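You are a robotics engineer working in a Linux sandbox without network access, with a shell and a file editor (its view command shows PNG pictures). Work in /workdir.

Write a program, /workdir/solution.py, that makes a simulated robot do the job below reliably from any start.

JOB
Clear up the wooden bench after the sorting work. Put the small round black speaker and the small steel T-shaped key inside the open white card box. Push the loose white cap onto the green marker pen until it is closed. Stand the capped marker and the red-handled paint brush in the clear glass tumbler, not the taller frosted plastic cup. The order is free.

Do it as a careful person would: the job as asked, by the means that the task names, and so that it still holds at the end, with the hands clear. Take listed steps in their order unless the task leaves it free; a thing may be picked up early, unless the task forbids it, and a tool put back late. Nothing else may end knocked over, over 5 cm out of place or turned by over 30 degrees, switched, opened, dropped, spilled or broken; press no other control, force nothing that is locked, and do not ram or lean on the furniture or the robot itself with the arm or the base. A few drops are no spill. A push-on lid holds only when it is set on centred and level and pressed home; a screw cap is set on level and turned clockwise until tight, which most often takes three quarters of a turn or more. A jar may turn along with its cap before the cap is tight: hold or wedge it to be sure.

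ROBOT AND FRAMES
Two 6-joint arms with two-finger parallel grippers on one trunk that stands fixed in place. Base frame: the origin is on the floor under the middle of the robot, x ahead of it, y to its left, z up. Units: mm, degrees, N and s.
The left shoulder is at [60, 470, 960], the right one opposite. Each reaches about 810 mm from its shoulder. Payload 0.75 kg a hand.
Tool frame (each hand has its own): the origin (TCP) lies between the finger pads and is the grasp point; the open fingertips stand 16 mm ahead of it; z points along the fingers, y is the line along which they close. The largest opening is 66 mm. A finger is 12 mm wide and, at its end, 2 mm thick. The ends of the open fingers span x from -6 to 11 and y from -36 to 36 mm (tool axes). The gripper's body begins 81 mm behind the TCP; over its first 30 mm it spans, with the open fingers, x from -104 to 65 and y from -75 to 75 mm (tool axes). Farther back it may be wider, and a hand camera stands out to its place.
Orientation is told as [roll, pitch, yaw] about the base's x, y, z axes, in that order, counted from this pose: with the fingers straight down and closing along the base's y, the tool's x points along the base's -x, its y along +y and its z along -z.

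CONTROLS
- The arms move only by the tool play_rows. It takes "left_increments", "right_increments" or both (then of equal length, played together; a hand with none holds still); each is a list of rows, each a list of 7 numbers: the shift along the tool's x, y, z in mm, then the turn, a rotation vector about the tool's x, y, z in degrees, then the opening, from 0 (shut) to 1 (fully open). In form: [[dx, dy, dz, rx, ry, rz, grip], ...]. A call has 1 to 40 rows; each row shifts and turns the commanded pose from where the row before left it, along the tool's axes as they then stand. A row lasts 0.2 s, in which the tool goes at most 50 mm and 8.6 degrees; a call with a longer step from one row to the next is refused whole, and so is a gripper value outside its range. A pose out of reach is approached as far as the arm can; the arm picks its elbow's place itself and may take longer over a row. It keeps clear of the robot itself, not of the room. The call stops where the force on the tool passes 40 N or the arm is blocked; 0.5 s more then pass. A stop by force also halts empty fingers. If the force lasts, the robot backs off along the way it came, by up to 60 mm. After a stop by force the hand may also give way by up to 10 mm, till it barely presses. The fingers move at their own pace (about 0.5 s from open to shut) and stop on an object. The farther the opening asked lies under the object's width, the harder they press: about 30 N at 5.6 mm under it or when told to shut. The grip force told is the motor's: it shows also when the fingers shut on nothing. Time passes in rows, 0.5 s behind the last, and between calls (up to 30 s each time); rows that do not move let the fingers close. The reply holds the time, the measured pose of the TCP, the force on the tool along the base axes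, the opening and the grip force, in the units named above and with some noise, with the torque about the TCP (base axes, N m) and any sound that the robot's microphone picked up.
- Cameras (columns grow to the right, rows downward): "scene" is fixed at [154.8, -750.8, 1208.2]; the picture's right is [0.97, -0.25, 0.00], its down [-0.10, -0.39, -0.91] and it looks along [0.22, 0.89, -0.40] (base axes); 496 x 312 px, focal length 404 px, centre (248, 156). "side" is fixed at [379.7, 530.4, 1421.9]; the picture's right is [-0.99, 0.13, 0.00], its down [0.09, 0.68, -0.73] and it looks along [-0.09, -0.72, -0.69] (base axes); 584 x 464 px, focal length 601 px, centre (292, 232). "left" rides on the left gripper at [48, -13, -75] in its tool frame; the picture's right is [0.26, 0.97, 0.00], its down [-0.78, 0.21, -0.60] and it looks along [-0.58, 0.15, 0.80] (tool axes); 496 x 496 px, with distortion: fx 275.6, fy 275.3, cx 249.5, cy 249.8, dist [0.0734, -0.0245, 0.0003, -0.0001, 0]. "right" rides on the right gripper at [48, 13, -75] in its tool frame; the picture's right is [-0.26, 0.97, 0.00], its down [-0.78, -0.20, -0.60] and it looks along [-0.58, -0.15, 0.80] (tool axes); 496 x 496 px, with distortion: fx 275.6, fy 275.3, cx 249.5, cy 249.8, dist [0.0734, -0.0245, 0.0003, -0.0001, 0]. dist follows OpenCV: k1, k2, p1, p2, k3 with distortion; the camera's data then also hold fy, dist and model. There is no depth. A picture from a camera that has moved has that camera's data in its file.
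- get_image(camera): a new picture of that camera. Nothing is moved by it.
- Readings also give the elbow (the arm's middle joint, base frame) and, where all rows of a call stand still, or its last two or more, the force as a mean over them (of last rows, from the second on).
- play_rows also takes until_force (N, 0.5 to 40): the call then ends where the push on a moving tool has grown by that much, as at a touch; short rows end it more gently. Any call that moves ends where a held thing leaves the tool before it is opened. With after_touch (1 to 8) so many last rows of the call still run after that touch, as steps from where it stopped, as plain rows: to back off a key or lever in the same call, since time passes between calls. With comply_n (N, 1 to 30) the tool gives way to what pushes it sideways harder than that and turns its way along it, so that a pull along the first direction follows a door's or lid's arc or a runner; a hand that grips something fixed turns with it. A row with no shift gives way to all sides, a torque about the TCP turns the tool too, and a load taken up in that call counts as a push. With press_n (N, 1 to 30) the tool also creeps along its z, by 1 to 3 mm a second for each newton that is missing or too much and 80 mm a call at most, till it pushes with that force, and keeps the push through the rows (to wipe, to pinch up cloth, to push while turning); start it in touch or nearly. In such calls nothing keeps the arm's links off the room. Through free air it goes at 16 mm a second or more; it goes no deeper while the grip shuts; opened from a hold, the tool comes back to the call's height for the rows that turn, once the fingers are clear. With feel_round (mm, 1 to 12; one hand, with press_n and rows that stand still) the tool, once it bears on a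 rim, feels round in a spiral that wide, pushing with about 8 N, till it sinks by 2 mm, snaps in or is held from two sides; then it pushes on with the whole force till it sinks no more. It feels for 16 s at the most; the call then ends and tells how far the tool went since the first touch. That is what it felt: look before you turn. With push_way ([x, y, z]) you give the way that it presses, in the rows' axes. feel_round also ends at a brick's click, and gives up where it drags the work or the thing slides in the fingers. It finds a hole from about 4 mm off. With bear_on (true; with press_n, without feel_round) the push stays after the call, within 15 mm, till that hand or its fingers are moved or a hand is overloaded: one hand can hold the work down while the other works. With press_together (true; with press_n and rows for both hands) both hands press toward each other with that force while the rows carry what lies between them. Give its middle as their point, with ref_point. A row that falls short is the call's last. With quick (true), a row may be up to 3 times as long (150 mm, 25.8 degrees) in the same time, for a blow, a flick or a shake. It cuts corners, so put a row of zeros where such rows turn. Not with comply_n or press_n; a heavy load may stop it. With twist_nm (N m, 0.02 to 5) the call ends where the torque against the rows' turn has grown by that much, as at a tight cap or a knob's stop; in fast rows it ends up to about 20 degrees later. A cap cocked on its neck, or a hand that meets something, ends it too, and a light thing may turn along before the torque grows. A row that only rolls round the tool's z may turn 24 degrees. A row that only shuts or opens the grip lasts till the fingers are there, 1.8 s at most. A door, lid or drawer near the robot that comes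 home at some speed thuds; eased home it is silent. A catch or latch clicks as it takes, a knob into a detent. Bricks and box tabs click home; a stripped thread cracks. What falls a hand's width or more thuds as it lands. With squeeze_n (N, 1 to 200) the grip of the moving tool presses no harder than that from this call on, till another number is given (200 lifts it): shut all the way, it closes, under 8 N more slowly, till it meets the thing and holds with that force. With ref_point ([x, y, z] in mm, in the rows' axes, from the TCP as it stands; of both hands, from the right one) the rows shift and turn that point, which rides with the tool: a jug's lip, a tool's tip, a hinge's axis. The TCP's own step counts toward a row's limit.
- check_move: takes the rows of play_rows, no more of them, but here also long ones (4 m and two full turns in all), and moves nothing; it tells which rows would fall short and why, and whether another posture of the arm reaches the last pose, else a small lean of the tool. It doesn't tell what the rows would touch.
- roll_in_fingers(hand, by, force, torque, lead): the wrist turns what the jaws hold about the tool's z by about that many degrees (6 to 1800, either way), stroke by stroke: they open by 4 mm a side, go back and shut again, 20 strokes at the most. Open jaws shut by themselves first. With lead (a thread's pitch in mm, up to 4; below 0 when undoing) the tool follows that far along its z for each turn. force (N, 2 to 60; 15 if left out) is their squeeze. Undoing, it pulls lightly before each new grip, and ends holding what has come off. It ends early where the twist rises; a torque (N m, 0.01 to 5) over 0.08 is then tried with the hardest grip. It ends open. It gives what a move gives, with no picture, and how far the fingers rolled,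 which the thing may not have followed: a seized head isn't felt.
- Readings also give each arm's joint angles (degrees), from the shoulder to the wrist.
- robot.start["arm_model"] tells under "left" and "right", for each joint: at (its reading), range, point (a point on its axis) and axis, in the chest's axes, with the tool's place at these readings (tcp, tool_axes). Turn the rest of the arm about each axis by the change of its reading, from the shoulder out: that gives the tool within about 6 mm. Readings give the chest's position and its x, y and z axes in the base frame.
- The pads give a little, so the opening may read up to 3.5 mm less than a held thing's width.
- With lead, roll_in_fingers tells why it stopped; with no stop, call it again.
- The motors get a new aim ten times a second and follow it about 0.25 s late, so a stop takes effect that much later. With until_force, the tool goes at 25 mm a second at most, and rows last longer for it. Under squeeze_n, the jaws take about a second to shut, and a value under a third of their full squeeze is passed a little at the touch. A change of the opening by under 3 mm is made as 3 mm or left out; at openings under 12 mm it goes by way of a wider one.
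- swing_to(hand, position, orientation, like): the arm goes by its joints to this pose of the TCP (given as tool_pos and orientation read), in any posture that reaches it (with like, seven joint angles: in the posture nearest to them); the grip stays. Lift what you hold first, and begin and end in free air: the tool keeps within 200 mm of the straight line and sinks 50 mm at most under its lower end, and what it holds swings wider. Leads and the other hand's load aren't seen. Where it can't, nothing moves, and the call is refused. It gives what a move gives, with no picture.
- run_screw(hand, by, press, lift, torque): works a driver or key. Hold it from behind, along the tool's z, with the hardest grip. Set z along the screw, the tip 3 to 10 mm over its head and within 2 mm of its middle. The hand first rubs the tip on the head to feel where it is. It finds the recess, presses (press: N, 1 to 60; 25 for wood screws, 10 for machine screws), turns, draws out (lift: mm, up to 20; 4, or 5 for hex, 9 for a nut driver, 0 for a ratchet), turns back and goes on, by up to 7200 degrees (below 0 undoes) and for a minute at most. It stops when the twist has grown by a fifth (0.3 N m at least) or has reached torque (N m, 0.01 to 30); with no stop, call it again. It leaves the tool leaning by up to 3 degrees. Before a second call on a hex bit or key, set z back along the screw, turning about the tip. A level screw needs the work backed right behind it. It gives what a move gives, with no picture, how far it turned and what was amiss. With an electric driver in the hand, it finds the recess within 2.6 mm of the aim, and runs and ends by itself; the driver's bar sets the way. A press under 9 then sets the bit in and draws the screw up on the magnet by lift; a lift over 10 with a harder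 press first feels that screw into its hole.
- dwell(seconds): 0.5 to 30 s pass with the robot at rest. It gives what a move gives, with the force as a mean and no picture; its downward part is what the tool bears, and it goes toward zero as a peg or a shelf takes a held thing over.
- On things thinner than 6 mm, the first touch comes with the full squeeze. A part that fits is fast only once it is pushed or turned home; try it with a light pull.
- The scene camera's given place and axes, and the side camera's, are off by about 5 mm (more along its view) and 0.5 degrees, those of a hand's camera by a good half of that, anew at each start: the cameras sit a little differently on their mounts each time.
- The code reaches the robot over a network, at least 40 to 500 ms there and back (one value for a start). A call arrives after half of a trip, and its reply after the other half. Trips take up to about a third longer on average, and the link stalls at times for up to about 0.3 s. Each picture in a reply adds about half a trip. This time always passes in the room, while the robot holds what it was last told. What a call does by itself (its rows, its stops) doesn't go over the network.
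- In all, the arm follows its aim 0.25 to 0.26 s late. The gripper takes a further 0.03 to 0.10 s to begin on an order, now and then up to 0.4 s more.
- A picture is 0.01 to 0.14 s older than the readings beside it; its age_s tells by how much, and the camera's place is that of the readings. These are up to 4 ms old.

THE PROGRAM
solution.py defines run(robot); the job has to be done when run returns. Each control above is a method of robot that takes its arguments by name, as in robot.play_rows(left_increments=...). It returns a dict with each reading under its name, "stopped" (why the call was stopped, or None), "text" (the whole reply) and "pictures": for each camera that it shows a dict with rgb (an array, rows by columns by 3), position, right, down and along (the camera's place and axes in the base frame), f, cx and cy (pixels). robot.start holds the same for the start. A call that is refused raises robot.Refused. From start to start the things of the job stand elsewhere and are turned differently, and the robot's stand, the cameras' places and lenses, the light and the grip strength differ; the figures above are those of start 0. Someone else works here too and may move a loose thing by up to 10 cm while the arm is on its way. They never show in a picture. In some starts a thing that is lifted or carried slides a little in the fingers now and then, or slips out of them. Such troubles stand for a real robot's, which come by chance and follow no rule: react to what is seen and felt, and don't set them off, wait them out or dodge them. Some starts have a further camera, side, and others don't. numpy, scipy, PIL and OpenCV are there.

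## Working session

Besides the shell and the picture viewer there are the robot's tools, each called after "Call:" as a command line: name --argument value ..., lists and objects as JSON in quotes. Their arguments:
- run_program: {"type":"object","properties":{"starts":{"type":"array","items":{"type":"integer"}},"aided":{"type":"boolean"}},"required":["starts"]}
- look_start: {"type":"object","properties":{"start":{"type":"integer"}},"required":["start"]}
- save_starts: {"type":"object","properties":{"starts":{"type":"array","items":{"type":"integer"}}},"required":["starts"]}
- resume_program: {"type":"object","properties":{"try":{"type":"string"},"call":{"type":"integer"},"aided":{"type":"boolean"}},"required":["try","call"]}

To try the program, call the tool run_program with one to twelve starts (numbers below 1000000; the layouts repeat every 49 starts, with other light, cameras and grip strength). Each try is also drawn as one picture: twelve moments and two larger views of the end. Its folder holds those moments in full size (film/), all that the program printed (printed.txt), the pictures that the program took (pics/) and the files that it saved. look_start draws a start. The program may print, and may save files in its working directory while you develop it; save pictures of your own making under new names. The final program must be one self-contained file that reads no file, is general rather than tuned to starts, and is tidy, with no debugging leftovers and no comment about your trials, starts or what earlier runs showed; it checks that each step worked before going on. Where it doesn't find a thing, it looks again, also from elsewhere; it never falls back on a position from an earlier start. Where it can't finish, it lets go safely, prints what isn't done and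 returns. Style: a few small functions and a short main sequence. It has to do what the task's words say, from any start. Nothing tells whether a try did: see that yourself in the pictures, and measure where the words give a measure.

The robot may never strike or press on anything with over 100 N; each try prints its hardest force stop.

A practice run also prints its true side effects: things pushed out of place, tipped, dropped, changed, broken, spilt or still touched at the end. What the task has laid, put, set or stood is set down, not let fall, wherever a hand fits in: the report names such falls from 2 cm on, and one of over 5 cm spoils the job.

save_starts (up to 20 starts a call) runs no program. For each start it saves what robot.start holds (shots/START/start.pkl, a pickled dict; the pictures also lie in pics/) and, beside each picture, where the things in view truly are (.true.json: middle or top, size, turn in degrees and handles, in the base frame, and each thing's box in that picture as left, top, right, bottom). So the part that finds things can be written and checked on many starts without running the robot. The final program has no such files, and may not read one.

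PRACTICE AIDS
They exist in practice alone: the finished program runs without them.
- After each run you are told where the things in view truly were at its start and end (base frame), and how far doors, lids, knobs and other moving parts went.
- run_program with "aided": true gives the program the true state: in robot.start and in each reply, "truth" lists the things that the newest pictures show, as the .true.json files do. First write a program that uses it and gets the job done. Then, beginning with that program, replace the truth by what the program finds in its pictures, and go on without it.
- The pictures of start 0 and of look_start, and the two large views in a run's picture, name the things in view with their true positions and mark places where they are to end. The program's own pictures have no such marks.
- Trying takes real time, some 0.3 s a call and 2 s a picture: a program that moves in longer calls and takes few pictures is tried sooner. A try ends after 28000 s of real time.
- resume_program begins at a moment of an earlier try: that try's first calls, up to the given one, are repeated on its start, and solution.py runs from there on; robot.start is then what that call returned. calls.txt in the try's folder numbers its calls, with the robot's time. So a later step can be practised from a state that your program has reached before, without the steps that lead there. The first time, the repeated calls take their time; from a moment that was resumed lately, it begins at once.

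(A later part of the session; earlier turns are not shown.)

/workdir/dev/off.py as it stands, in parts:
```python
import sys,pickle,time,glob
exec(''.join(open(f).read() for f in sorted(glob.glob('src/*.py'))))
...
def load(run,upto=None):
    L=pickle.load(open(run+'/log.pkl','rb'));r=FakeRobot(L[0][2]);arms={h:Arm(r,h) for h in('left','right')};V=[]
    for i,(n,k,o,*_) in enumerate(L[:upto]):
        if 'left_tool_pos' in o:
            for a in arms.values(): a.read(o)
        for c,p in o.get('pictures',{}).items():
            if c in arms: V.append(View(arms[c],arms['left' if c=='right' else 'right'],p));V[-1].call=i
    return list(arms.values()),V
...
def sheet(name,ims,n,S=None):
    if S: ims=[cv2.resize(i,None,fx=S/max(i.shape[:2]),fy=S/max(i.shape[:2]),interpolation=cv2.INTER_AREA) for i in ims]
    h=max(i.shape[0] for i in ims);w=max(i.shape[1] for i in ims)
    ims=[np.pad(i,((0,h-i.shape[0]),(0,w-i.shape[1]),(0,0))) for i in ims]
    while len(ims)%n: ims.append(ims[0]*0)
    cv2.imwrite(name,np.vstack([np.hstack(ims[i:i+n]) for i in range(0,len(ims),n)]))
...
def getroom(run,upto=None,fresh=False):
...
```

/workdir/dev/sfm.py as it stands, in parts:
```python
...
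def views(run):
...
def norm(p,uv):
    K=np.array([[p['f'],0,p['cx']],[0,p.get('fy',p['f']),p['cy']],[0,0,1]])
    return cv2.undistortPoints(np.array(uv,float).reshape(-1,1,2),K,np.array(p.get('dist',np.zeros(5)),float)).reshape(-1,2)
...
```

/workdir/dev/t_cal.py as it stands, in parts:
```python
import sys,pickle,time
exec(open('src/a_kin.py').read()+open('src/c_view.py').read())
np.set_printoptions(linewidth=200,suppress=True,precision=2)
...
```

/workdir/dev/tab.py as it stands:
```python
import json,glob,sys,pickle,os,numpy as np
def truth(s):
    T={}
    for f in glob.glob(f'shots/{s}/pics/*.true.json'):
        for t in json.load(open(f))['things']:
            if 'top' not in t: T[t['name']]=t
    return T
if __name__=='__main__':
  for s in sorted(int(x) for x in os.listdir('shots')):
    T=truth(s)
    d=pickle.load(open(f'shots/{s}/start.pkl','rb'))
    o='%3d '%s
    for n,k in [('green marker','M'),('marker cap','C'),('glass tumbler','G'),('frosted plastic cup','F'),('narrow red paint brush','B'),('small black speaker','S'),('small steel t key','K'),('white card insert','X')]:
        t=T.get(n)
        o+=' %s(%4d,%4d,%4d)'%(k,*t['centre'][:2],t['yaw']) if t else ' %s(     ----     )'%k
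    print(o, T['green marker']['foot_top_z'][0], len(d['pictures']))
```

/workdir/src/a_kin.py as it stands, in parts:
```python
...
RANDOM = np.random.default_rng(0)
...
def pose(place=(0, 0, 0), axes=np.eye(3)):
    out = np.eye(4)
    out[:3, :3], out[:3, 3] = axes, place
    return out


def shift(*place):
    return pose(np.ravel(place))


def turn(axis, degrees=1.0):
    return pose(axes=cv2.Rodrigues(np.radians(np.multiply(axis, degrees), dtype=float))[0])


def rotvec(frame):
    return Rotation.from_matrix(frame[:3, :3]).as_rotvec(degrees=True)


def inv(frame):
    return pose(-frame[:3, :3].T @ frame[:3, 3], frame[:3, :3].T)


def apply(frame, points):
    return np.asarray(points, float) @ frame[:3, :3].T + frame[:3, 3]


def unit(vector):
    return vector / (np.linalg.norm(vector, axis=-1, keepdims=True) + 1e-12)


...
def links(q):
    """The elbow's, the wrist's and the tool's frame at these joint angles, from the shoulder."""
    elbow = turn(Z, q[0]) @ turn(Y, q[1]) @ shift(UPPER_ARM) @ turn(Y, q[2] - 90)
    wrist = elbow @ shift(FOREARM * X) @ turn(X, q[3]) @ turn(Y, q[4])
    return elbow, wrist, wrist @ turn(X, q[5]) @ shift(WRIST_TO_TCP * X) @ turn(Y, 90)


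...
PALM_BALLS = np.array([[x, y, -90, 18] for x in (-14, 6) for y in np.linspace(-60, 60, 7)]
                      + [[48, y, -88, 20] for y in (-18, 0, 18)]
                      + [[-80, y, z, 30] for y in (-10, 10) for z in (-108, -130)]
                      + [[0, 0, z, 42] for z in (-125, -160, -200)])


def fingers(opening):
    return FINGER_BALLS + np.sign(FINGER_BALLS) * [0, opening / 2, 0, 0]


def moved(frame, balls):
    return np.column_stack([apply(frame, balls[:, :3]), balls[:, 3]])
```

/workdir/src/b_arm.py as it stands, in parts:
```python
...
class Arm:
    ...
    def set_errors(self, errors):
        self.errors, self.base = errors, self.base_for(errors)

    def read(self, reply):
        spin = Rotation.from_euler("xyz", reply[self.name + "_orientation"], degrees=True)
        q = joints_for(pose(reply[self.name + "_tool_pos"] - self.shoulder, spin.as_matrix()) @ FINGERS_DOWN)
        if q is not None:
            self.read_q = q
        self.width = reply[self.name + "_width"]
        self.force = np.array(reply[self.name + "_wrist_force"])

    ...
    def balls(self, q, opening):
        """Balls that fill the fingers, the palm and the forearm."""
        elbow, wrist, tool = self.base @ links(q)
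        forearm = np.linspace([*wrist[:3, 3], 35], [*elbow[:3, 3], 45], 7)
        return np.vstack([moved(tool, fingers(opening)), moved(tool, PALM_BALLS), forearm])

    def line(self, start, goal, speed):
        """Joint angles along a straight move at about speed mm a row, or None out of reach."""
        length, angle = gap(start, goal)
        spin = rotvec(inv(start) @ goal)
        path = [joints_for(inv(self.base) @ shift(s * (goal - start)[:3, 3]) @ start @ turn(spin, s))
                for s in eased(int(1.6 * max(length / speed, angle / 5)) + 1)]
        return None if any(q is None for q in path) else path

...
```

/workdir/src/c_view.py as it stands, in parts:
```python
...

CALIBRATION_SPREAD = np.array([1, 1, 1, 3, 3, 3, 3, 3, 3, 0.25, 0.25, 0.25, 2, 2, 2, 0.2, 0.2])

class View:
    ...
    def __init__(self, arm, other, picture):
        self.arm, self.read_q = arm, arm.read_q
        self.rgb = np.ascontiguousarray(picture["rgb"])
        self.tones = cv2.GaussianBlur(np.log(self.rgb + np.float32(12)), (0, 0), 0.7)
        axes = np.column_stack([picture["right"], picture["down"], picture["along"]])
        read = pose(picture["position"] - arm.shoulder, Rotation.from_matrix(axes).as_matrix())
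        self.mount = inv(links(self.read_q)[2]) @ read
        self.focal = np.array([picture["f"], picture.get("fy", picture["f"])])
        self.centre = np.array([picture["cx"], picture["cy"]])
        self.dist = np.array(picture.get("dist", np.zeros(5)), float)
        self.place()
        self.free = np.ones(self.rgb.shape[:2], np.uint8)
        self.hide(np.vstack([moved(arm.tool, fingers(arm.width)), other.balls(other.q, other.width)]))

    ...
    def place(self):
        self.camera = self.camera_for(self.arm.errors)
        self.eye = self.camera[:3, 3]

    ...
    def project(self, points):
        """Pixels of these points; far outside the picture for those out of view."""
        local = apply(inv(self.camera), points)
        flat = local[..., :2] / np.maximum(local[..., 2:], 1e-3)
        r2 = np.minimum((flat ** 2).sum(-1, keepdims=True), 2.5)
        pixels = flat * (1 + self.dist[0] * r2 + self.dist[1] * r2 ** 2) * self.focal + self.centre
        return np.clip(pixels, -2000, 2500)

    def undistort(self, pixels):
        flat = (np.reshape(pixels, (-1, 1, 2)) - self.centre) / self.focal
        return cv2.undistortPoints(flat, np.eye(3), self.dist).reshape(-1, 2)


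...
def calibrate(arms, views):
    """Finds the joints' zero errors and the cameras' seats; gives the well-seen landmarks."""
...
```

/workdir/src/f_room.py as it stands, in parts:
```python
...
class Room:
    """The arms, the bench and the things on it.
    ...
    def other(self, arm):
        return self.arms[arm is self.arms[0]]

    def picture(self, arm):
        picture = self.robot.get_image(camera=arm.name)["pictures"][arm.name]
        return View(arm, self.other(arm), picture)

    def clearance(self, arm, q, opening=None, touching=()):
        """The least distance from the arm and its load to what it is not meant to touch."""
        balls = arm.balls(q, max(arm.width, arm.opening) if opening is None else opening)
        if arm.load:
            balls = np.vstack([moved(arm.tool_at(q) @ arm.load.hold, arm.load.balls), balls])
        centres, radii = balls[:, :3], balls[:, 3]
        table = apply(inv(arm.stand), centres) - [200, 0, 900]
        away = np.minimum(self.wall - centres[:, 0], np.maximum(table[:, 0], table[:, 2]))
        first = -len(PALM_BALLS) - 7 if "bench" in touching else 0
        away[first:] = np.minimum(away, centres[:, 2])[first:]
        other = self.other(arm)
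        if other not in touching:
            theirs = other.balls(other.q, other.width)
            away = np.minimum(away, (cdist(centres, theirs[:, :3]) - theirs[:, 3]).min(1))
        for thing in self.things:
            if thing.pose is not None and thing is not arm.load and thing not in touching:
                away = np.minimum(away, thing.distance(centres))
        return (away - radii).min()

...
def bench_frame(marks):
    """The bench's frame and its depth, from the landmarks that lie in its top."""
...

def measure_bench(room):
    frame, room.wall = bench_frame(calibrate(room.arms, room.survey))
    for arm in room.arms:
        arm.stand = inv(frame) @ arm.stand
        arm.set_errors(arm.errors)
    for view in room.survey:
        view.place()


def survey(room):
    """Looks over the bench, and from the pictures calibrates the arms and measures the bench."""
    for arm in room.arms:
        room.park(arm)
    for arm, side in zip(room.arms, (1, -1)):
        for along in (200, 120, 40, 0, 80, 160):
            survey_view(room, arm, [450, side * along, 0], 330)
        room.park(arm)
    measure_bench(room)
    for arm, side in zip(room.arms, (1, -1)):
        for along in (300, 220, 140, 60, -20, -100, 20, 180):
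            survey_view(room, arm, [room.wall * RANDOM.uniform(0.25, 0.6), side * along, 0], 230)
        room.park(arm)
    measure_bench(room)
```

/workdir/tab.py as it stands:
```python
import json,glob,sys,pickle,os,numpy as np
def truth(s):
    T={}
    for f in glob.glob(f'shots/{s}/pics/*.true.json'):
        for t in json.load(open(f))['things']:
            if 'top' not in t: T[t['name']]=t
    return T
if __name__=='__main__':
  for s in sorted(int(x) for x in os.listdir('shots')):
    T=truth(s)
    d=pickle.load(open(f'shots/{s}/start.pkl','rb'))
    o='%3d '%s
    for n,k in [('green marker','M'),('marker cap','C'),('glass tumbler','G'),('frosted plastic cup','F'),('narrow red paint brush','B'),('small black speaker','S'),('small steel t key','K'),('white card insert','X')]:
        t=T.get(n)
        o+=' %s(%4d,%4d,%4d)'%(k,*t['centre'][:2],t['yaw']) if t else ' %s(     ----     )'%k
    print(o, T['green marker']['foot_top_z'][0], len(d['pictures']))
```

View /workdir/v/a.png

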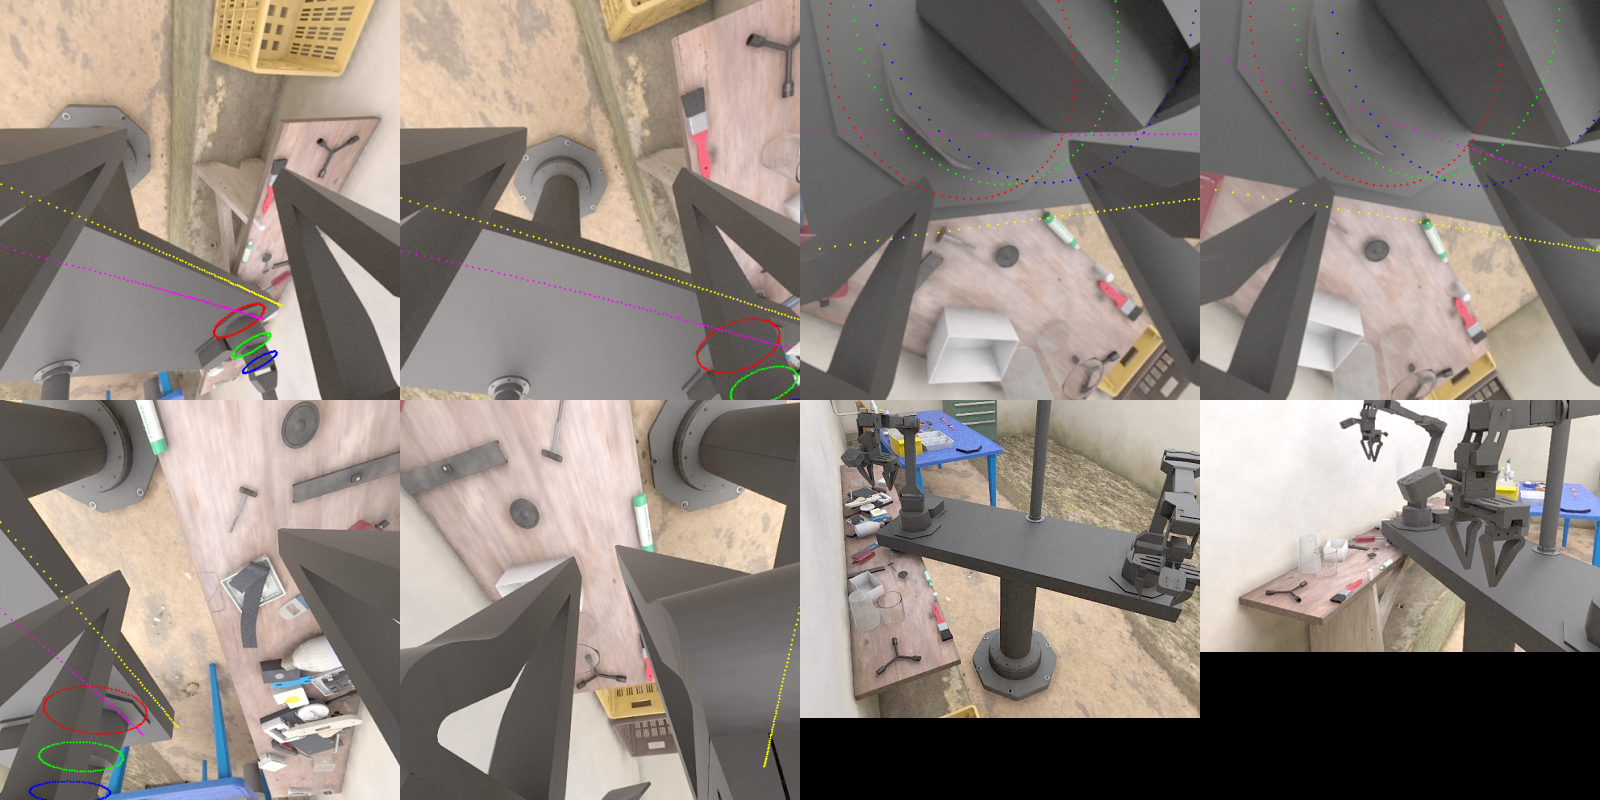

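```bash
cd /workdir; python - <<'E'
s=open('src/a_kin.py').read()
s=s.replace('''

def fingers(opening):''','''TRUNK_BALLS = np.array([[150, y, 805, 45] for y in range(-600, 601, 40)]
                       + [[60, y, z, 80] for y in (-470, 470) for z in (870, 950)])


def fingers(opening):''',1).replace('for z in (-125, -160, -200)])\nTRUNK','for z in (-125, -160, -200)])\nTRUNK')
open('src/a_kin.py','w').write(s)
s=open('src/b_arm.py').read()
s=s.replace('''    def line(self''','''    def as_obstacle(self):
        """Balls that fill this arm as it stands, and the trunk."""
        upper = np.linspace([*self.base[:3, 3], 55], [*(self.base @ links(self.q)[0])[:3, 3], 50], 6)
        return np.vstack([self.balls(self.q, self.width), upper, moved(self.stand, TRUNK_BALLS)])

    def line(self''',1)
open('src/b_arm.py','w').write(s)
s=open('src/c_view.py').read()
s=s.replace("other.balls(other.q, other.width)]))","other.as_obstacle()]))")
s=s.replace('''        self.tones = cv2.GaussianBlur(np.log(self.rgb + np.float32(12)), (0, 0), 0.7)
''','''        self.tones = cv2.GaussianBlur(np.log(self.rgb + np.float32(12)) @ TONE_AXES, (0, 0), 0.7)
''')
s=s.replace('CALIBRATION_SPREAD = ','TONE_AXES = np.float32([[1 / 3, 1 / 3, 1 / 3], [1, -1, 0], [0, -1, 1]]).T  # light, red, blue\nCALIBRATION_SPREAD = ',1)
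s=s.replace('''    def undistort(''','''    def sample(self, pixels):
        """The tones at these rows of pixels, and whether each is free."""
        pixels = pixels.astype(np.float32)
        return (cv2.remap(self.tones, pixels, None, cv2.INTER_LINEAR, borderMode=cv2.BORDER_REPLICATE),
                cv2.remap(self.free, pixels, None, cv2.INTER_NEAREST) > 0)

    def undistort(''',1)
open('src/c_view.py','w').write(s)
E
cat > src/d_things.py <<'E'
# ---------------------------------------------------------------- the things' shapes

UPRIGHT, UPSIDE_DOWN, LYING = np.eye(4), turn(X, 180), turn(X, 90)


class Part:
    """A cone or wedge along z between two half sizes; ink says how its outline shows."""

    def __init__(self, ink, low, high, size, top_size=None, square=False):
        self.ink = ink
        angles = np.linspace(0, 2 * np.pi, 20, endpoint=False)
        ring = [[1, 1], [-1, 1], [-1, -1], [1, -1]] if square else np.c_[np.cos(angles), np.sin(angles)]
        self.rings = np.array([np.c_[np.multiply(ring, half), np.full(len(ring), z)]
                               for z, half in ((low, size), (high, top_size or size))])
        self.corners = self.rings.reshape(-1, 3)

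    def skin(self):
        """Points about 3 mm apart on the side walls."""
        def between(a, b):
            return np.linspace(a, b, int(np.linalg.norm(a - b, axis=-1).max() / 3) + 2)
        return between(*between(self.rings, np.roll(self.rings, 1, 1)).swapaxes(0, 1)).reshape(-1, 3)


class Thing:
    """A thing's shape and where it is: pose on the bench, or hold in the frame of a hand."""

    def __init__(self, name, parts, rests, turns=360):
        self.name, self.turns = name, turns
        self.pose = self.hold = None
        self.shape(parts, rests)

    def shape(self, parts, rests):
        self.parts = parts
        self.points = np.vstack([part.skin() for part in parts])
        self.centre = (self.points.min(0) + self.points.max(0)) / 2
        self.tree = cKDTree(self.points)
        self.balls = np.c_[self.points, np.zeros(len(self.points))][::len(self.points) // 80]
        self.rests = [rest @ shift(-self.centre) for rest in rests]
        self.rests = [shift(0, 0, -apply(rest, self.points)[:, 2].min()) @ rest for rest in self.rests]

    @property
    def middle(self):
        return apply(self.pose, self.centre)

    def distance(self, points):
        return self.tree.query(apply(inv(self.pose), points), distance_upper_bound=90)[0]


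BARREL = [Part("green", -54, -42, 8.5), Part("pale", -42, 19, 8.5), Part("green", 19, 33.5, 8.5)]
NECK = [Part("pale", 33.5, 49, 5.5, 4.3), Part("green", 49, 54.5, 2.3, 1.2)]
CAP_SEAT = shift(0, 0, 33.5)
BRUSH_HANDLE = [(-85, 3), (-74, 7.5), (-52, 10), (-18, 7.5), (-3, 9.5), (10, 16), (15, 16)]
BOX_HEIGHT, BOX_FLOOR, TUMBLER_HEIGHT, TUMBLER_FLOOR = 58, 2, 92, 15


def make_things():
    handle = [Part("red", low, high, (a, 4), (b, 4), square=True)
              for (low, a), (high, b) in zip(BRUSH_HANDLE, BRUSH_HANDLE[1:])]
    return [
        Thing("marker", BARREL + NECK, [LYING]),
        Thing("brush", handle + [Part("pale", 15, 48, (16.5, 6.5), square=True),
                                 Part("dark", 48, 85, (17, 6), (19, 5), square=True)], [LYING]),
        Thing("box", [Part("pale", 0, BOX_HEIGHT, (55.5, 35.5), square=True),
                      Part("light line", BOX_HEIGHT, BOX_HEIGHT, (54.5, 34.5), square=True)], [UPRIGHT], 180),
        Thing("tumbler", [Part(None, 0, TUMBLER_HEIGHT, 31, 38.5),
                          Part("dark line", TUMBLER_HEIGHT, TUMBLER_HEIGHT, 39)], [UPRIGHT], 0),
        Thing("cup", [Part("pale", 0, 126, 41, 29), Part(None, 126, 126.1, 29, 1)], [UPRIGHT], 0),
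        Thing("speaker", [Part("dark", 0, 9, 10.5), Part("dark", 9, 12, 11, 20),
                          Part("dark", 12, 15, 20)], [UPRIGHT, UPSIDE_DOWN], 0),
        Thing("cap", [Part("pale", 0, 36, 8.5)], [UPRIGHT, LYING], 180),
        Thing("key", [Part("dark", -30.5, -6.5, 1.7), Part("dark", -6.5, 23.5, 2.75, square=True),
                      Part("dark", 23.5, 30.5, (13, 3.2), square=True)], [LYING])]


E
cat > src/e_find.py <<'E'
# ---------------------------------------------------------------- fitting a shape to pictures

def edge_strength(ink, tones):
    """How much the rows of tones, from inside to outside, look like this ink's edge at each place."""
    inner, outer = np.roll(tones, 3, 1), np.roll(tones, -3, 1)
    if ink.endswith("line"):
        ridge = (tones - (np.roll(inner, 2, 1) + np.roll(outer, -2, 1)) / 2)[..., 0]
        strength = ridge * (2.5 if ink == "light line" else -2.5)
    elif ink == "pale":
        strength = np.linalg.norm((inner - outer) * [1, 2.5, 2.5], axis=-1) - 0.08
    else:
        strength = (inner - outer) @ {"dark": -X, "red": Y, "green": -Y}[ink]
    return np.maximum(strength / (np.abs(strength) + 0.25), -0.1)


def outline(thing, at, view):
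    """For each part: its ink, points on its visible outline and their normals in the picture."""
    hulls = []
    for part in thing.parts:
        if part.ink:
            corners = apply(at, part.corners)
            pixels = view.project(corners)
            order = cv2.convexHull(pixels.astype(np.float32), returnPoints=False)[:, 0]
            sides = np.roll(pixels[order], -1, 0) - pixels[order]
            depth = np.linalg.norm(corners.mean(0) - view.eye)
            hulls.append((part.ink, corners[order], pixels[order], sides, depth))
    for ink, corners, pixels, sides, depth in hulls:
        run = np.r_[0, np.cumsum(np.linalg.norm(sides, axis=1))]
        steps = np.interp(np.arange(1, run[-1], max(3, run[-1] / 70)), run, np.arange(len(run)))
        side, share = steps.astype(int), steps[:, None] % 1
        points = corners[side] * (1 - share) + np.roll(corners, -1, 0)[side] * share
        normals = unit(sides[side, ::-1] * [1, -1])
        outside = view.project(points) + 0.7 * normals
        shown = np.ones(len(points), bool)
        for its_ink, _, its_pixels, its_sides, its_depth in hulls:
            if its_pixels is not pixels and "line" not in ink + its_ink and (its_ink == ink or its_depth < depth):
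                shown &= ((outside[:, None] - its_pixels) * its_sides[:, ::-1] * [1, -1]).sum(-1).max(1) > 0
        if shown.any():
            yield ink, points[shown], normals[shown]


def edge_evidence(thing, at, views, frame, reach):
    """For each outline point: the edge's strength along its normal, and its run with a change of pose."""
    rows, runs, inks, total = [], [], [], 1
    offsets = np.arange(-reach - 3, reach + 3.1, 0.5)
    for view in views:
        for ink, points, normals in outline(thing, at, view):
            pixels = view.project(points)
            tones, free = view.sample(pixels[:, None] + offsets[:, None] * normals[:, None])
            free = ndimage.minimum_filter1d(free, 9, axis=1)
            seen = free[:, len(offsets) // 2]
            slope = np.stack([((view.project(points + 0.1 * way) - pixels) * normals).sum(1) * 10
                              for way in frame[:3, :3].T], 1)
            rows.append(np.where(free, edge_strength(ink, tones), 0.1)[seen, 6:-6])
            runs.append(np.c_[slope, np.radians(np.cross(apply(inv(frame), points), slope))][seen])
            inks += [ink] * seen.sum()
            total += len(seen)
    return rows, runs, np.array(inks), len(inks) / total


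def fit(thing, guess, views, frame, spread):
    """Shifts and turns the guess, along frame's axes by about spread, onto the edges in the views.

    Gives the pose, and how well the edges of its worst shown ink bear it out (0 to 1).
    """
    for scale in (1, 0.3, 0.1):
        reach = int(np.clip(30 * scale, 3, 30))
        rows, runs, inks, seen = edge_evidence(thing, guess, views, frame, reach)
        if len(inks) < 12 or seen < 0.15:
            return guess, 0.0
        rows, runs, best = np.vstack(rows), np.vstack(runs), np.zeros(6)
        for step in np.outer([1, 0.5, 0.25, 0.1], spread) * scale:
            blur = np.sqrt(np.mean((runs * step) ** 2) * 6) / 2
            smooth = ndimage.gaussian_filter1d(rows, blur + 0.01, axis=1, mode="constant")
            trials = np.vstack([best, best + step * RANDOM.normal(size=(400, 6))])
            places = np.clip(np.rint(2 * (trials @ runs.T + reach)), 0, 4 * reach).astype(int)
            found = smooth[np.arange(len(rows)), places]
            choice = np.argmax(found.mean(1) - 0.003 * ((trials / np.add(spread, 1e-6)) ** 2).sum(1))
            best = trials[choice]
        guess = frame @ shift(best[:3]) @ turn(best[3:]) @ inv(frame) @ guess
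    support = ndimage.maximum_filter1d(rows, 3, axis=1)[np.arange(len(rows)), places[choice]]
    return guess, min(support[inks == ink].mean() for ink in set(inks))


def fit_on_bench(thing, guess, views, spread):
    middle = apply(guess, thing.centre)
    return fit(thing, guess, views, shift(middle), [spread, spread, 0, 0, 0, 1.5 * spread])


# ---------------------------------------------------------------- searching the bench

CELL = 2
GRID = np.stack(np.meshgrid(np.arange(-80.0, 440, CELL), np.arange(-500.0, 500, CELL), [0.0],
                            indexing="ij"), -1)[:, :, 0]


def top_view(views, height, wall):
    """The median tones, less the wood's, that the views show in a level plane; 0 where unseen."""
    layers = [np.full(GRID.shape, np.inf, np.float32)]
    for view in views:
        tones, free = view.sample(view.project(GRID + height * Z))
        free &= np.linalg.norm(GRID - view.eye, axis=-1) < 2 * view.eye[2]
        wood = free & (GRID[..., 0] > 0) & (GRID[..., 0] < wall)
        if wood.sum() > 500:
            layers.append(np.where(free[..., None], tones - np.median(tones[wood], 0), np.inf))
    layers = np.sort(layers, 0)
    return np.nan_to_num(np.take_along_axis(layers, np.isfinite(layers).sum(0)[None] // 2, 0)[0], posinf=0)


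def ink_map(ink, tones):
    light, red, blue = np.moveaxis(tones, -1, 0)
    if ink.endswith("line"):
        amount = (light - cv2.medianBlur(np.ascontiguousarray(light), 5)) * (5 if ink == "light line" else -5)
    else:
        amount = {"dark": -light / 0.9, "red": red / 0.7, "green": -red / 0.7,
                  "pale": np.minimum((blue - red) / 0.18, 1.5 + 2 * light)}[ink]
    return np.clip(amount, 0, 1).astype(np.float32)


def stencil(thing, at, ink):
    """A filter that answers with 1 to the top view of this ink's parts and to nothing around them."""
    half = int(np.abs(apply(at, thing.points)[:, :2]).max() / CELL) + 5
    inside = np.zeros((2 * half + 1,) * 2, np.uint8)
    for part in thing.parts:
        if part.ink == ink:
            hull = cv2.convexHull((16 * (apply(at, part.corners)[:, 1::-1] / CELL + half)).astype(np.int32))
            if ink.endswith("line"):
                cv2.polylines(inside, [hull], True, 255, 1, cv2.LINE_AA, 4)
            else:
                cv2.fillConvexPoly(inside, hull, 255, cv2.LINE_8, 4)
    around = cv2.dilate(inside, np.ones((9, 9))) - cv2.dilate(inside, np.ones((3, 3)))
    return inside / inside.sum() - around / around.sum()


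def candidates(thing, rest, tones, wall, count=4):
    """The poses in this rest at which the top view looks most like the thing."""
    maps = {part.ink: ink_map(part.ink, tones) for part in thing.parts if part.ink}
    spins = [turn(Z, angle) @ rest for angle in range(0, max(thing.turns, 1), 10)]
    scores = np.array([np.mean([cv2.filter2D(shown, -1, stencil(thing, at, ink))
                                for ink, shown in maps.items()], 0) for at in spins])
    best = np.where((GRID[..., 0] > -5) & (GRID[..., 0] < wall - 5), scores.max(0), 0)
    for _ in range(count):
        cell = np.unravel_index(best.argmax(), best.shape)
        if best[cell] > 0.1:
            yield shift(GRID[cell]) @ spins[scores[:, cell[0], cell[1]].argmax()], best[cell]
        best[np.linalg.norm(GRID - GRID[cell], axis=-1) < 20] = 0


def best_views(views, thing, at):
    """The few views that show this pose fully and from nearest."""
    points = apply(at, thing.balls[:, :3])
    worth = [view.sample(view.project(points[None]))[1].mean() ** 3 / np.linalg.norm(view.eye - points[0])
             for view in views]
    return [views[k] for k in np.argsort(worth)[-5:]]


E
cat > /tmp/t.py <<'E'
exec(open('dev/off.py').read())
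from tab import truth
NAMES=dict(marker='green marker',cap='marker cap',tumbler='glass tumbler',cup='frosted plastic cup',brush='narrow red paint brush',speaker='small black speaker',key='small steel t key',box='white card insert')
for s in map(int,sys.argv[1:]):
    room=getroom(f'runs/007_start{s}');T=truth(s);tops={};t0=time.time()
    for th in make_things():
        tr=apply(room.arms[0].stand,T[NAMES[th.name]]['centre']);o=''
        for rest in th.rests[:1]:
            h=apply(rest,th.points)[:,2].max();h=round(h) if h>20 else 8
            if h not in tops: tops[h]=top_view(room.survey,h,280)
            for at,sc in candidates(th,rest,tops[h],310):
                p,q=fit_on_bench(th,at,best_views(room.survey,th,at),3)
                d=np.linalg.norm((apply(p,th.centre)-tr)[:2])
                o+=' %s%.2f/%.2f(%d)'%('*' if d<20 else '',sc,q,d)
        print(s,th.name,o)
    print(time.time()-t0)
E
python - <<'E'
s=open('/workdir/src/f_room.py').read()
a=s.index('        table = apply');b=s.index('        for thing in self.things')
s=s[:a]+'''        away = self.wall - centres[:, 0]
        first = -len(PALM_BALLS) - 7 if "bench" in touching else 0
        away[first:] = np.minimum(away, centres[:, 2])[first:]
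        robot = moved(arm.stand, TRUNK_BALLS) if "other arm" in touching else self.other(arm).as_obstacle()
        away = np.minimum(away, (cdist(centres, robot[:, :3]) - robot[:, 3]).min(1))
'''+s[b:]
open('/workdir/src/f_room.py','w').write(s)
E
cd /workdir; sed -i 's/^import sys,pickle,time,glob/import sys,pickle,time,glob;sys.path.insert(0,"\/workdir")/' dev/off.py; python /tmp/t.py 2 12 18 24 44
```

```text
2 marker  *0.73/0.66(1) 0.65/0.52(22) 0.37/0.23(386) 0.37/0.12(23)
2 brush  *0.89/0.54(3) *0.45/0.01(14) *0.39/0.07(18) 0.38/0.15(473)
2 box  0.26/0.32(380) 0.26/-0.03(41) 0.23/0.39(396) 0.23/0.21(20)
2 tumbler  *0.61/0.70(3) 0.14/0.24(285) 0.13/0.23(529) 0.12/0.20(545)
2 cup  0.41/0.25(486) 0.32/0.25(639) 0.30/0.21(615) *0.24/0.32(3)
2 speaker  0.83/0.55(436) *0.82/0.73(3) 0.52/0.29(219) 0.50/0.34(540)
2 cap  *0.79/0.60(1) 0.63/0.33(389) 0.58/0.22(410) 0.55/0.33(401)
2 key  0.56/0.48(409) 0.48/0.45(432) 0.47/0.32(340) 0.46/0.21(318)
4.464609622955322
12 marker  *0.51/0.63(3) 0.45/0.56(25) 0.34/0.18(381) 0.33/0.19(382)
12 brush  *0.88/0.59(3) *0.42/0.04(15) *0.41/0.01(18) 0.37/0.21(481)
12 box  0.22/0.04(41) 0.21/-0.00(27) 0.20/0.19(242) *0.20/0.11(19)
12 tumbler  *0.80/0.78(3) 0.16/0.24(396) 0.14/0.25(283) 0.13/0.21(492)
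12 cup  0.50/0.12(387) 0.44/0.16(509) 0.33/0.19(381) 0.32/0.04(198)
12 speaker  0.85/0.53(345) *0.82/0.74(3) 0.49/0.32(92) 0.48/0.33(151)
12 cap  *0.79/0.60(3) 0.64/0.33(402) 0.63/0.41(394) 0.56/0.42(418)
12 key  0.62/0.43(344) 0.49/0.23(256) 0.47/0.24(273) 0.46/0.38(358)
4.32522177696228
18 marker  0.26/0.23(71) 0.23/0.08(194) 0.23/0.05(220) 0.22/0.04(254)
18 brush  *0.80/0.62(2) *0.36/0.04(19) 0.34/0.04(63) 0.32/0.02(47)
18 box  0.25/0.08(26) 0.24/0.22(29) 0.22/0.23(27) *0.21/0.47(0)
18 tumbler  *0.58/0.68(2) 0.12/0.14(356) 0.12/0.15(247) 0.11/0.18(430)
18 cup  0.49/0.01(181) 0.29/-0.01(180) 0.26/0.05(20) 0.26/0.03(218)
18 speaker  *0.84/0.68(1) 0.71/0.49(368) 0.48/0.27(126) 0.46/0.33(416)
18 cap  0.56/0.18(147) 0.51/0.33(132) 0.41/0.01(189) 0.38/0.23(294)
18 key  0.61/0.27(133) 0.59/0.47(479) 0.53/0.29(84) 0.49/0.44(486)
4.031965494155884
24 marker  *0.72/0.67(6) 0.64/0.56(21) 0.36/0.10(23) 0.33/0.14(300)
24 brush  *0.79/0.62(4) *0.41/0.05(15) 0.40/0.03(20) 0.38/0.11(527)
24 box  0.30/0.33(386) 0.29/0.26(27) 0.29/0.20(20) 0.28/0.39(364)
24 tumbler  *0.84/0.83(6) 0.16/0.33(423) 0.13/0.32(456) 0.12/0.23(292)
24 cup  0.35/0.09(191) 0.27/0.23(538) 0.27/0.14(575) *0.27/0.33(6)
24 speaker  0.85/0.59(329) *0.79/0.67(8) 0.54/0.37(258) 0.49/0.31(504)
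24 cap  *0.82/0.62(4) 0.68/0.39(404) 0.63/0.45(115) 0.61/0.37(153)
24 key  0.50/0.48(390) 0.48/0.32(228) 0.48/0.36(362) 0.47/0.39(231)
4.248352766036987
44 marker  *0.73/0.67(1) 0.70/0.58(21) 0.38/0.20(377) 0.37/0.24(379)
44 brush  *0.86/0.67(2) *0.41/0.03(16) *0.40/0.05(17) 0.37/0.19(522)
44 box  *0.39/0.41(3) 0.30/0.22(26) 0.29/0.28(28) 0.26/0.14(24)
44 tumbler  *0.77/0.66(2) 0.21/0.37(622) 0.14/0.22(379) 0.14/0.28(268)
44 cup  0.37/0.02(393) 0.28/-0.03(394) 0.27/-0.00(379) *0.26/0.11(9)
44 speaker  0.81/0.52(486) *0.78/0.69(2) 0.53/0.34(537) 0.50/0.32(226)
44 cap  *0.77/0.63(2) 0.65/0.34(409) 0.64/0.28(389) 0.58/0.36(472)
44 key  0.56/0.44(442) 0.46/0.28(404) 0.46/0.34(318) 0.45/0.33(411)
4.198829650878906
```

```bash
cd /workdir; cat > /tmp/t.py <<'E'
exec(open('dev/off.py').read())
ims=[]
g=lambda m:cv2.cvtColor((255*m).astype('u1')[::-1,::-1][40:-20,40:-40],cv2.COLOR_GRAY2BGR)
c=lambda m:np.clip(140*np.exp(m@np.linalg.inv(TONE_AXES)),0,255).astype('u1')[::-1,::-1,::-1][40:-20,40:-40]
for s in (2,12,18,24,44):
    room=getroom(f'runs/007_start{s}');t={h:top_view(room.survey,h,280) for h in(5,58,126)}
    ims+=[g(ink_map('dark',t[5])),c(t[58]),g(np.minimum(ink_map('pale',t[5]),ink_map('pale',t[58]))),c(t[126])]
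sheet('v/a.png',ims,4)
E
python /tmp/t.py
```

```text
(no output)
```

View /workdir/v/a.png

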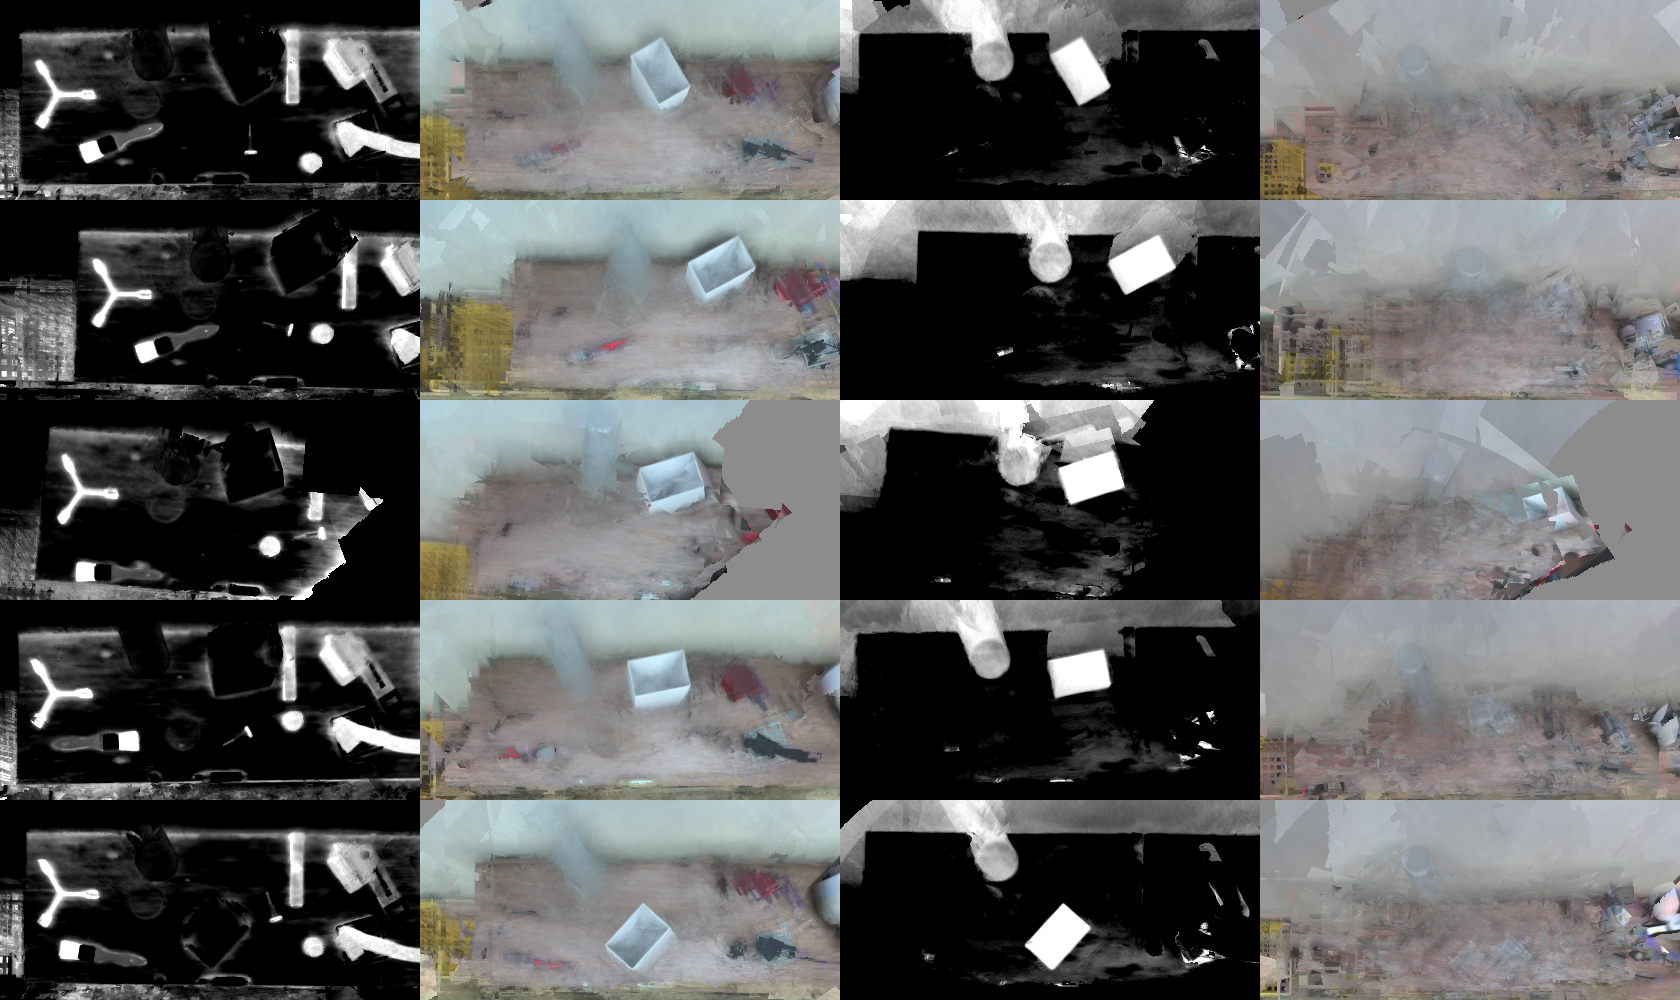

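```bash
cd /workdir; python - <<'E'
s=open('src/e_find.py').read()
a=s.index('def top_view');
s=s[:a]+'''class Chart:
    """What some views show of the bench, as seen from straight above."""

    def __init__(self, views, wall):
        self.views, self.wall, self.levels = views, wall, {}

    def tones(self, height):
        """The views' median tones, less the wood's, in a level plane; nan where none sees it."""
        if height not in self.levels:
            layers = [np.full(GRID.shape, np.nan, np.float32)]
            for view in self.views:
                tones, free = view.sample(view.project(GRID + height * Z))
                free &= np.linalg.norm(GRID - view.eye, axis=-1) < 2 * view.eye[2]
                wood = free & (GRID[..., 0] > 0) & (GRID[..., 0] < self.wall)
                if wood.sum() > 500:
                    layers.append(np.where(free[..., None], tones - np.median(tones[wood], 0), np.nan))
            middle = np.isfinite(layers).sum(0, keepdims=True) // 2
            self.levels[height] = np.take_along_axis(np.sort(layers, 0), middle, 0)[0]
        return self.levels[height]

    def ink(self, ink, height):
        """How much, from 0 to 1, each cell shows this ink on something of that height."""
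        if ink.endswith("line"):
            light = np.nan_to_num(self.tones(height)[..., 0])
            return np.clip((light - cv2.medianBlur(light, 5)) * (5 if ink == "light line" else -5), 0, 1)
        amounts = []
        for level in (5, min(height, BOX_HEIGHT) if height > 20 else 5):
            light, red, blue = np.moveaxis(np.nan_to_num(self.tones(level)), -1, 0)
            amounts.append({"dark": (-light - 0.1) / 0.55, "red": red / 0.7, "green": -red / 0.7,
                            "pale": np.minimum((blue - red) / 0.18, 1.5 + 2 * light)}[ink])
        return np.clip(np.minimum(*amounts), 0, 1)

    def wood(self):
        light, red, blue = np.moveaxis(self.tones(5), -1, 0)
        return (red > -0.09) & (red < 0.25) & (blue > -0.09) & (blue < 0.1) & (light > -0.9)

    def edges(self):
        """The turn of the wood's strip, and the places of its front and back edge."""
        cells = GRID[self.wood() & (np.abs(GRID[..., 1]) < 350)]
        found = []
        for angle in np.arange(-12, 12, 0.25):
            counts, places = np.histogram(cells @ turn(Z, angle)[:3, 0], np.arange(-121, 480, CELL))
            rise = np.convolve(counts, [1] * 5 + [-1] * 5, "same")
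            front = np.argmax(rise * (places[:-1] < 30))
            back = np.argmin(rise * (places[:-1] > self.wall - 40))
            found.append((rise[front] - rise[back], angle, places[front], places[back]))
        return max(found)[1:]

    def candidates(self, thing, rest, count=4):
        """The poses in this rest at which the chart looks most like the thing."""
        height = round(apply(rest, thing.points)[:, 2].max())
        maps = {part.ink: self.ink(part.ink, height) for part in thing.parts if part.ink}
        spins = [turn(Z, angle) @ rest for angle in range(0, max(thing.turns, 1), 10)]
        scores = np.array([np.mean([cv2.filter2D(shown, -1, stencil(thing, at, ink))
                                    for ink, shown in maps.items()], 0) for at in spins])
        best = np.where((GRID[..., 0] > -8) & (GRID[..., 0] < self.wall - 5), scores.max(0), 0)
        for _ in range(count):
            cell = np.unravel_index(best.argmax(), best.shape)
            if best[cell] > 0.1:
                yield shift(GRID[cell]) @ spins[scores[:, cell[0], cell[1]].argmax()], best[cell]
            best[np.linalg.norm(GRID - GRID[cell], axis=-1) < 25] = 0


'''+s[s.index('def stencil'):s.index('def candidates')].replace('around / around.sum()','1.5 * around / around.sum()')+s[s.index('def best_views'):]
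open('src/e_find.py','w').write(s)
s=open('src/f_room.py').read()
a=s.index('def measure_bench');b=s.index('def survey(room)')
s=s[:a]+'''def measure_bench(room):
    frame, room.wall = bench_frame(calibrate(room.arms, room.survey))
    room.change_frame(frame)
    angle, front, back = Chart(room.survey, room.wall).edges()
    room.change_frame(turn(Z, angle) @ shift(front * X))
    room.wall = back - front


'''+s[b:]
s=s.replace('''    def picture(self''','''    def change_frame(self, frame):
        for arm in self.arms:
            arm.stand = inv(frame) @ arm.stand
            arm.set_errors(arm.errors)
        for view in self.survey:
            view.place()

    def picture(self''',1)
open('src/f_room.py','w').write(s)
E
cat > dev/t_find.py <<'E'
exec(open('dev/off.py').read())
from tab import truth
NAMES=dict(marker='green marker',cap='marker cap',tumbler='glass tumbler',cup='frosted plastic cup',brush='narrow red paint brush',speaker='small black speaker',key='small steel t key',box='white card insert')
for run in sys.argv[1:]:
    s=int(run.split('start')[1])
    arms,V=load(run);r=Room(arms[0].robot);r.arms=arms;r.survey=V[2:14];measure_bench(r);print('phase1',r.wall,inv(arms[0].stand)[:3,3],rotvec(inv(arms[0].stand)))
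    room=getroom(run,fresh=True);T=truth(s%49);t0=time.time();ch=Chart(room.survey,room.wall);a=room.arms[0]
    print('phase2',room.wall,inv(a.stand)[:3,3],rotvec(inv(a.stand)))
    for th in make_things():
        if NAMES[th.name] not in T: continue
        tr=apply(a.stand,T[NAMES[th.name]]['centre']);o=''
        for rest in th.rests[:1]:
            for at,sc in ch.candidates(th,rest):
                p,q=fit_on_bench(th,at,best_views(room.survey,th,at),3)
                d=np.linalg.norm((apply(p,th.centre)-tr)[:2])
                o+=' %s%.2f/%.2f(%d)'%('*' if d<15 else '',sc,q,d)
        print(s,th.name,o)
E
python dev/t_find.py runs/007_start*
```

```text
phase1 304 [339.1    9.34 734.62] [ 0.06  0.06 -0.25]
phase2 304 [341.06   4.61 734.34] [-0.01  0.1  -0.  ]
12 marker  *0.55/0.64(3) 0.39/0.54(24) 0.25/0.15(303) 0.25/0.10(291)
12 brush  *0.90/0.59(4) 0.34/0.01(62) 0.32/0.02(21) 0.30/0.02(328)
12 box  *0.32/0.52(1) 0.18/0.19(27) 0.13/0.24(24) 0.12/0.31(25)
12 tumbler  *0.78/0.78(3)
12 cup  *0.35/0.34(3) 0.30/0.15(157) 0.12/0.10(217) 0.11/0.07(360)
12 speaker  *0.91/0.73(3) 0.82/0.53(345) 0.52/0.33(91) 0.47/0.35(444)
12 cap  *0.65/0.60(3) 0.57/0.42(419) 0.55/0.34(383) 0.51/0.30(116)
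12 key  0.42/0.43(344) 0.40/0.37(343) 0.38/0.35(254) *0.35/0.48(4)
phase1 312 [ 316.8  -217.47  731.93] [ -0.11   0.21 -44.75]
phase2 308 [ 294.92 -246.31  732.58] [ -0.17   0.54 -45.  ]
18 marker  *0.55/0.61(0) 0.46/0.52(23) 0.23/0.14(17) 0.17/0.13(53)
18 brush  *0.80/0.61(3) 0.34/0.04(63) 0.31/-0.00(264) 0.29/0.00(366)
18 box  *0.34/0.48(0) 0.14/0.20(22) 0.13/0.20(31)
18 tumbler  *0.58/0.68(1) 0.11/0.12(355)
18 cup  0.26/0.09(118) 0.21/0.06(168) *0.15/0.25(1)
18 speaker  *0.90/0.68(1) 0.59/0.49(368) 0.47/0.30(337) 0.46/0.33(416)
18 cap  0.67/0.33(133) *0.62/0.56(1) 0.56/0.38(160) 0.33/0.41(120)
18 key  0.56/0.27(136) 0.45/0.43(155) 0.43/0.25(130) 0.43/0.48(480)
phase1 310 [382.82  -1.84 736.32] [-0.1  -0.37  0.5 ]
phase2 308 [383.17  -0.11 736.51] [-0.09 -0.34  0.5 ]
2 marker  *0.58/0.64(1) 0.45/0.51(22) 0.28/0.12(24) 0.26/0.10(302)
2 brush  *0.88/0.54(3) 0.35/0.00(65) 0.35/0.02(21) 0.30/0.01(313)
2 box  *0.33/0.44(3) 0.18/0.23(427) 0.18/0.20(20) 0.16/0.20(22)
2 tumbler  *0.66/0.70(3)
2 cup  0.35/0.10(194) *0.27/0.29(3) 0.26/0.28(618) 0.19/0.24(610)
2 speaker  *0.91/0.73(3) 0.82/0.55(436) 0.54/0.21(232) 0.50/0.38(143)
2 cap  0.84/0.32(111) *0.77/0.60(1) 0.55/0.33(401) 0.41/0.22(372)
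2 key  0.39/0.33(341) *0.37/0.55(2) 0.35/0.48(409) 0.35/0.22(311)
phase1 306 [341.86   6.08 734.65] [ 0.13 -0.01  0.5 ]
phase2 306 [341.11  -3.06 734.21] [ 0.03 -0.05  0.5 ]
24 marker  *0.65/0.67(6) 0.53/0.53(21) 0.30/0.10(31) 0.26/0.11(310)
24 brush  *0.81/0.61(5) 0.35/0.02(61) 0.33/0.01(131) 0.31/0.04(22)
24 box  *0.42/0.49(7) 0.19/0.21(29) 0.19/0.21(20) 0.17/0.22(427)
24 tumbler  *0.84/0.82(6) 0.11/0.24(293)
24 cup  0.36/0.11(158) 0.35/0.03(201) *0.24/0.32(7) 0.23/0.18(576)
24 speaker  *0.87/0.67(8) 0.82/0.60(329) 0.53/0.35(257) 0.51/0.38(67)
24 cap  *0.76/0.62(4) 0.66/0.31(111) 0.62/0.28(430) 0.54/0.38(402)
24 key  0.41/0.19(395) 0.41/0.19(353) 0.41/0.35(315) 0.39/0.21(325)
phase1 306 [335.71   2.99 733.56] [-0.04  0.26  0.25]
phase2 306 [337.05   4.51 733.48] [-0.01  0.29  0.25]
44 marker  *0.63/0.67(1) 0.49/0.52(22) 0.27/0.10(25) 0.25/0.09(290)
44 brush  *0.85/0.67(2) 0.33/0.02(65) 0.31/0.04(22) 0.28/0.01(381)
44 box  *0.47/0.41(3) 0.23/0.19(23) 0.21/0.18(30) 0.21/0.24(501)
44 tumbler  *0.72/0.66(2) 0.15/0.37(622) 0.12/0.23(379)
44 cup  0.41/0.27(606) 0.37/0.09(190) 0.33/0.08(198) 0.31/0.26(600)
44 speaker  *0.88/0.70(2) 0.81/0.53(486) 0.53/0.31(107) 0.53/0.31(226)
44 cap  *0.74/0.63(1) 0.58/0.33(405) 0.57/0.29(416) 0.50/0.27(153)
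44 key  *0.41/0.58(1) 0.37/0.45(446) 0.37/0.34(318) 0.37/0.24(366)
```

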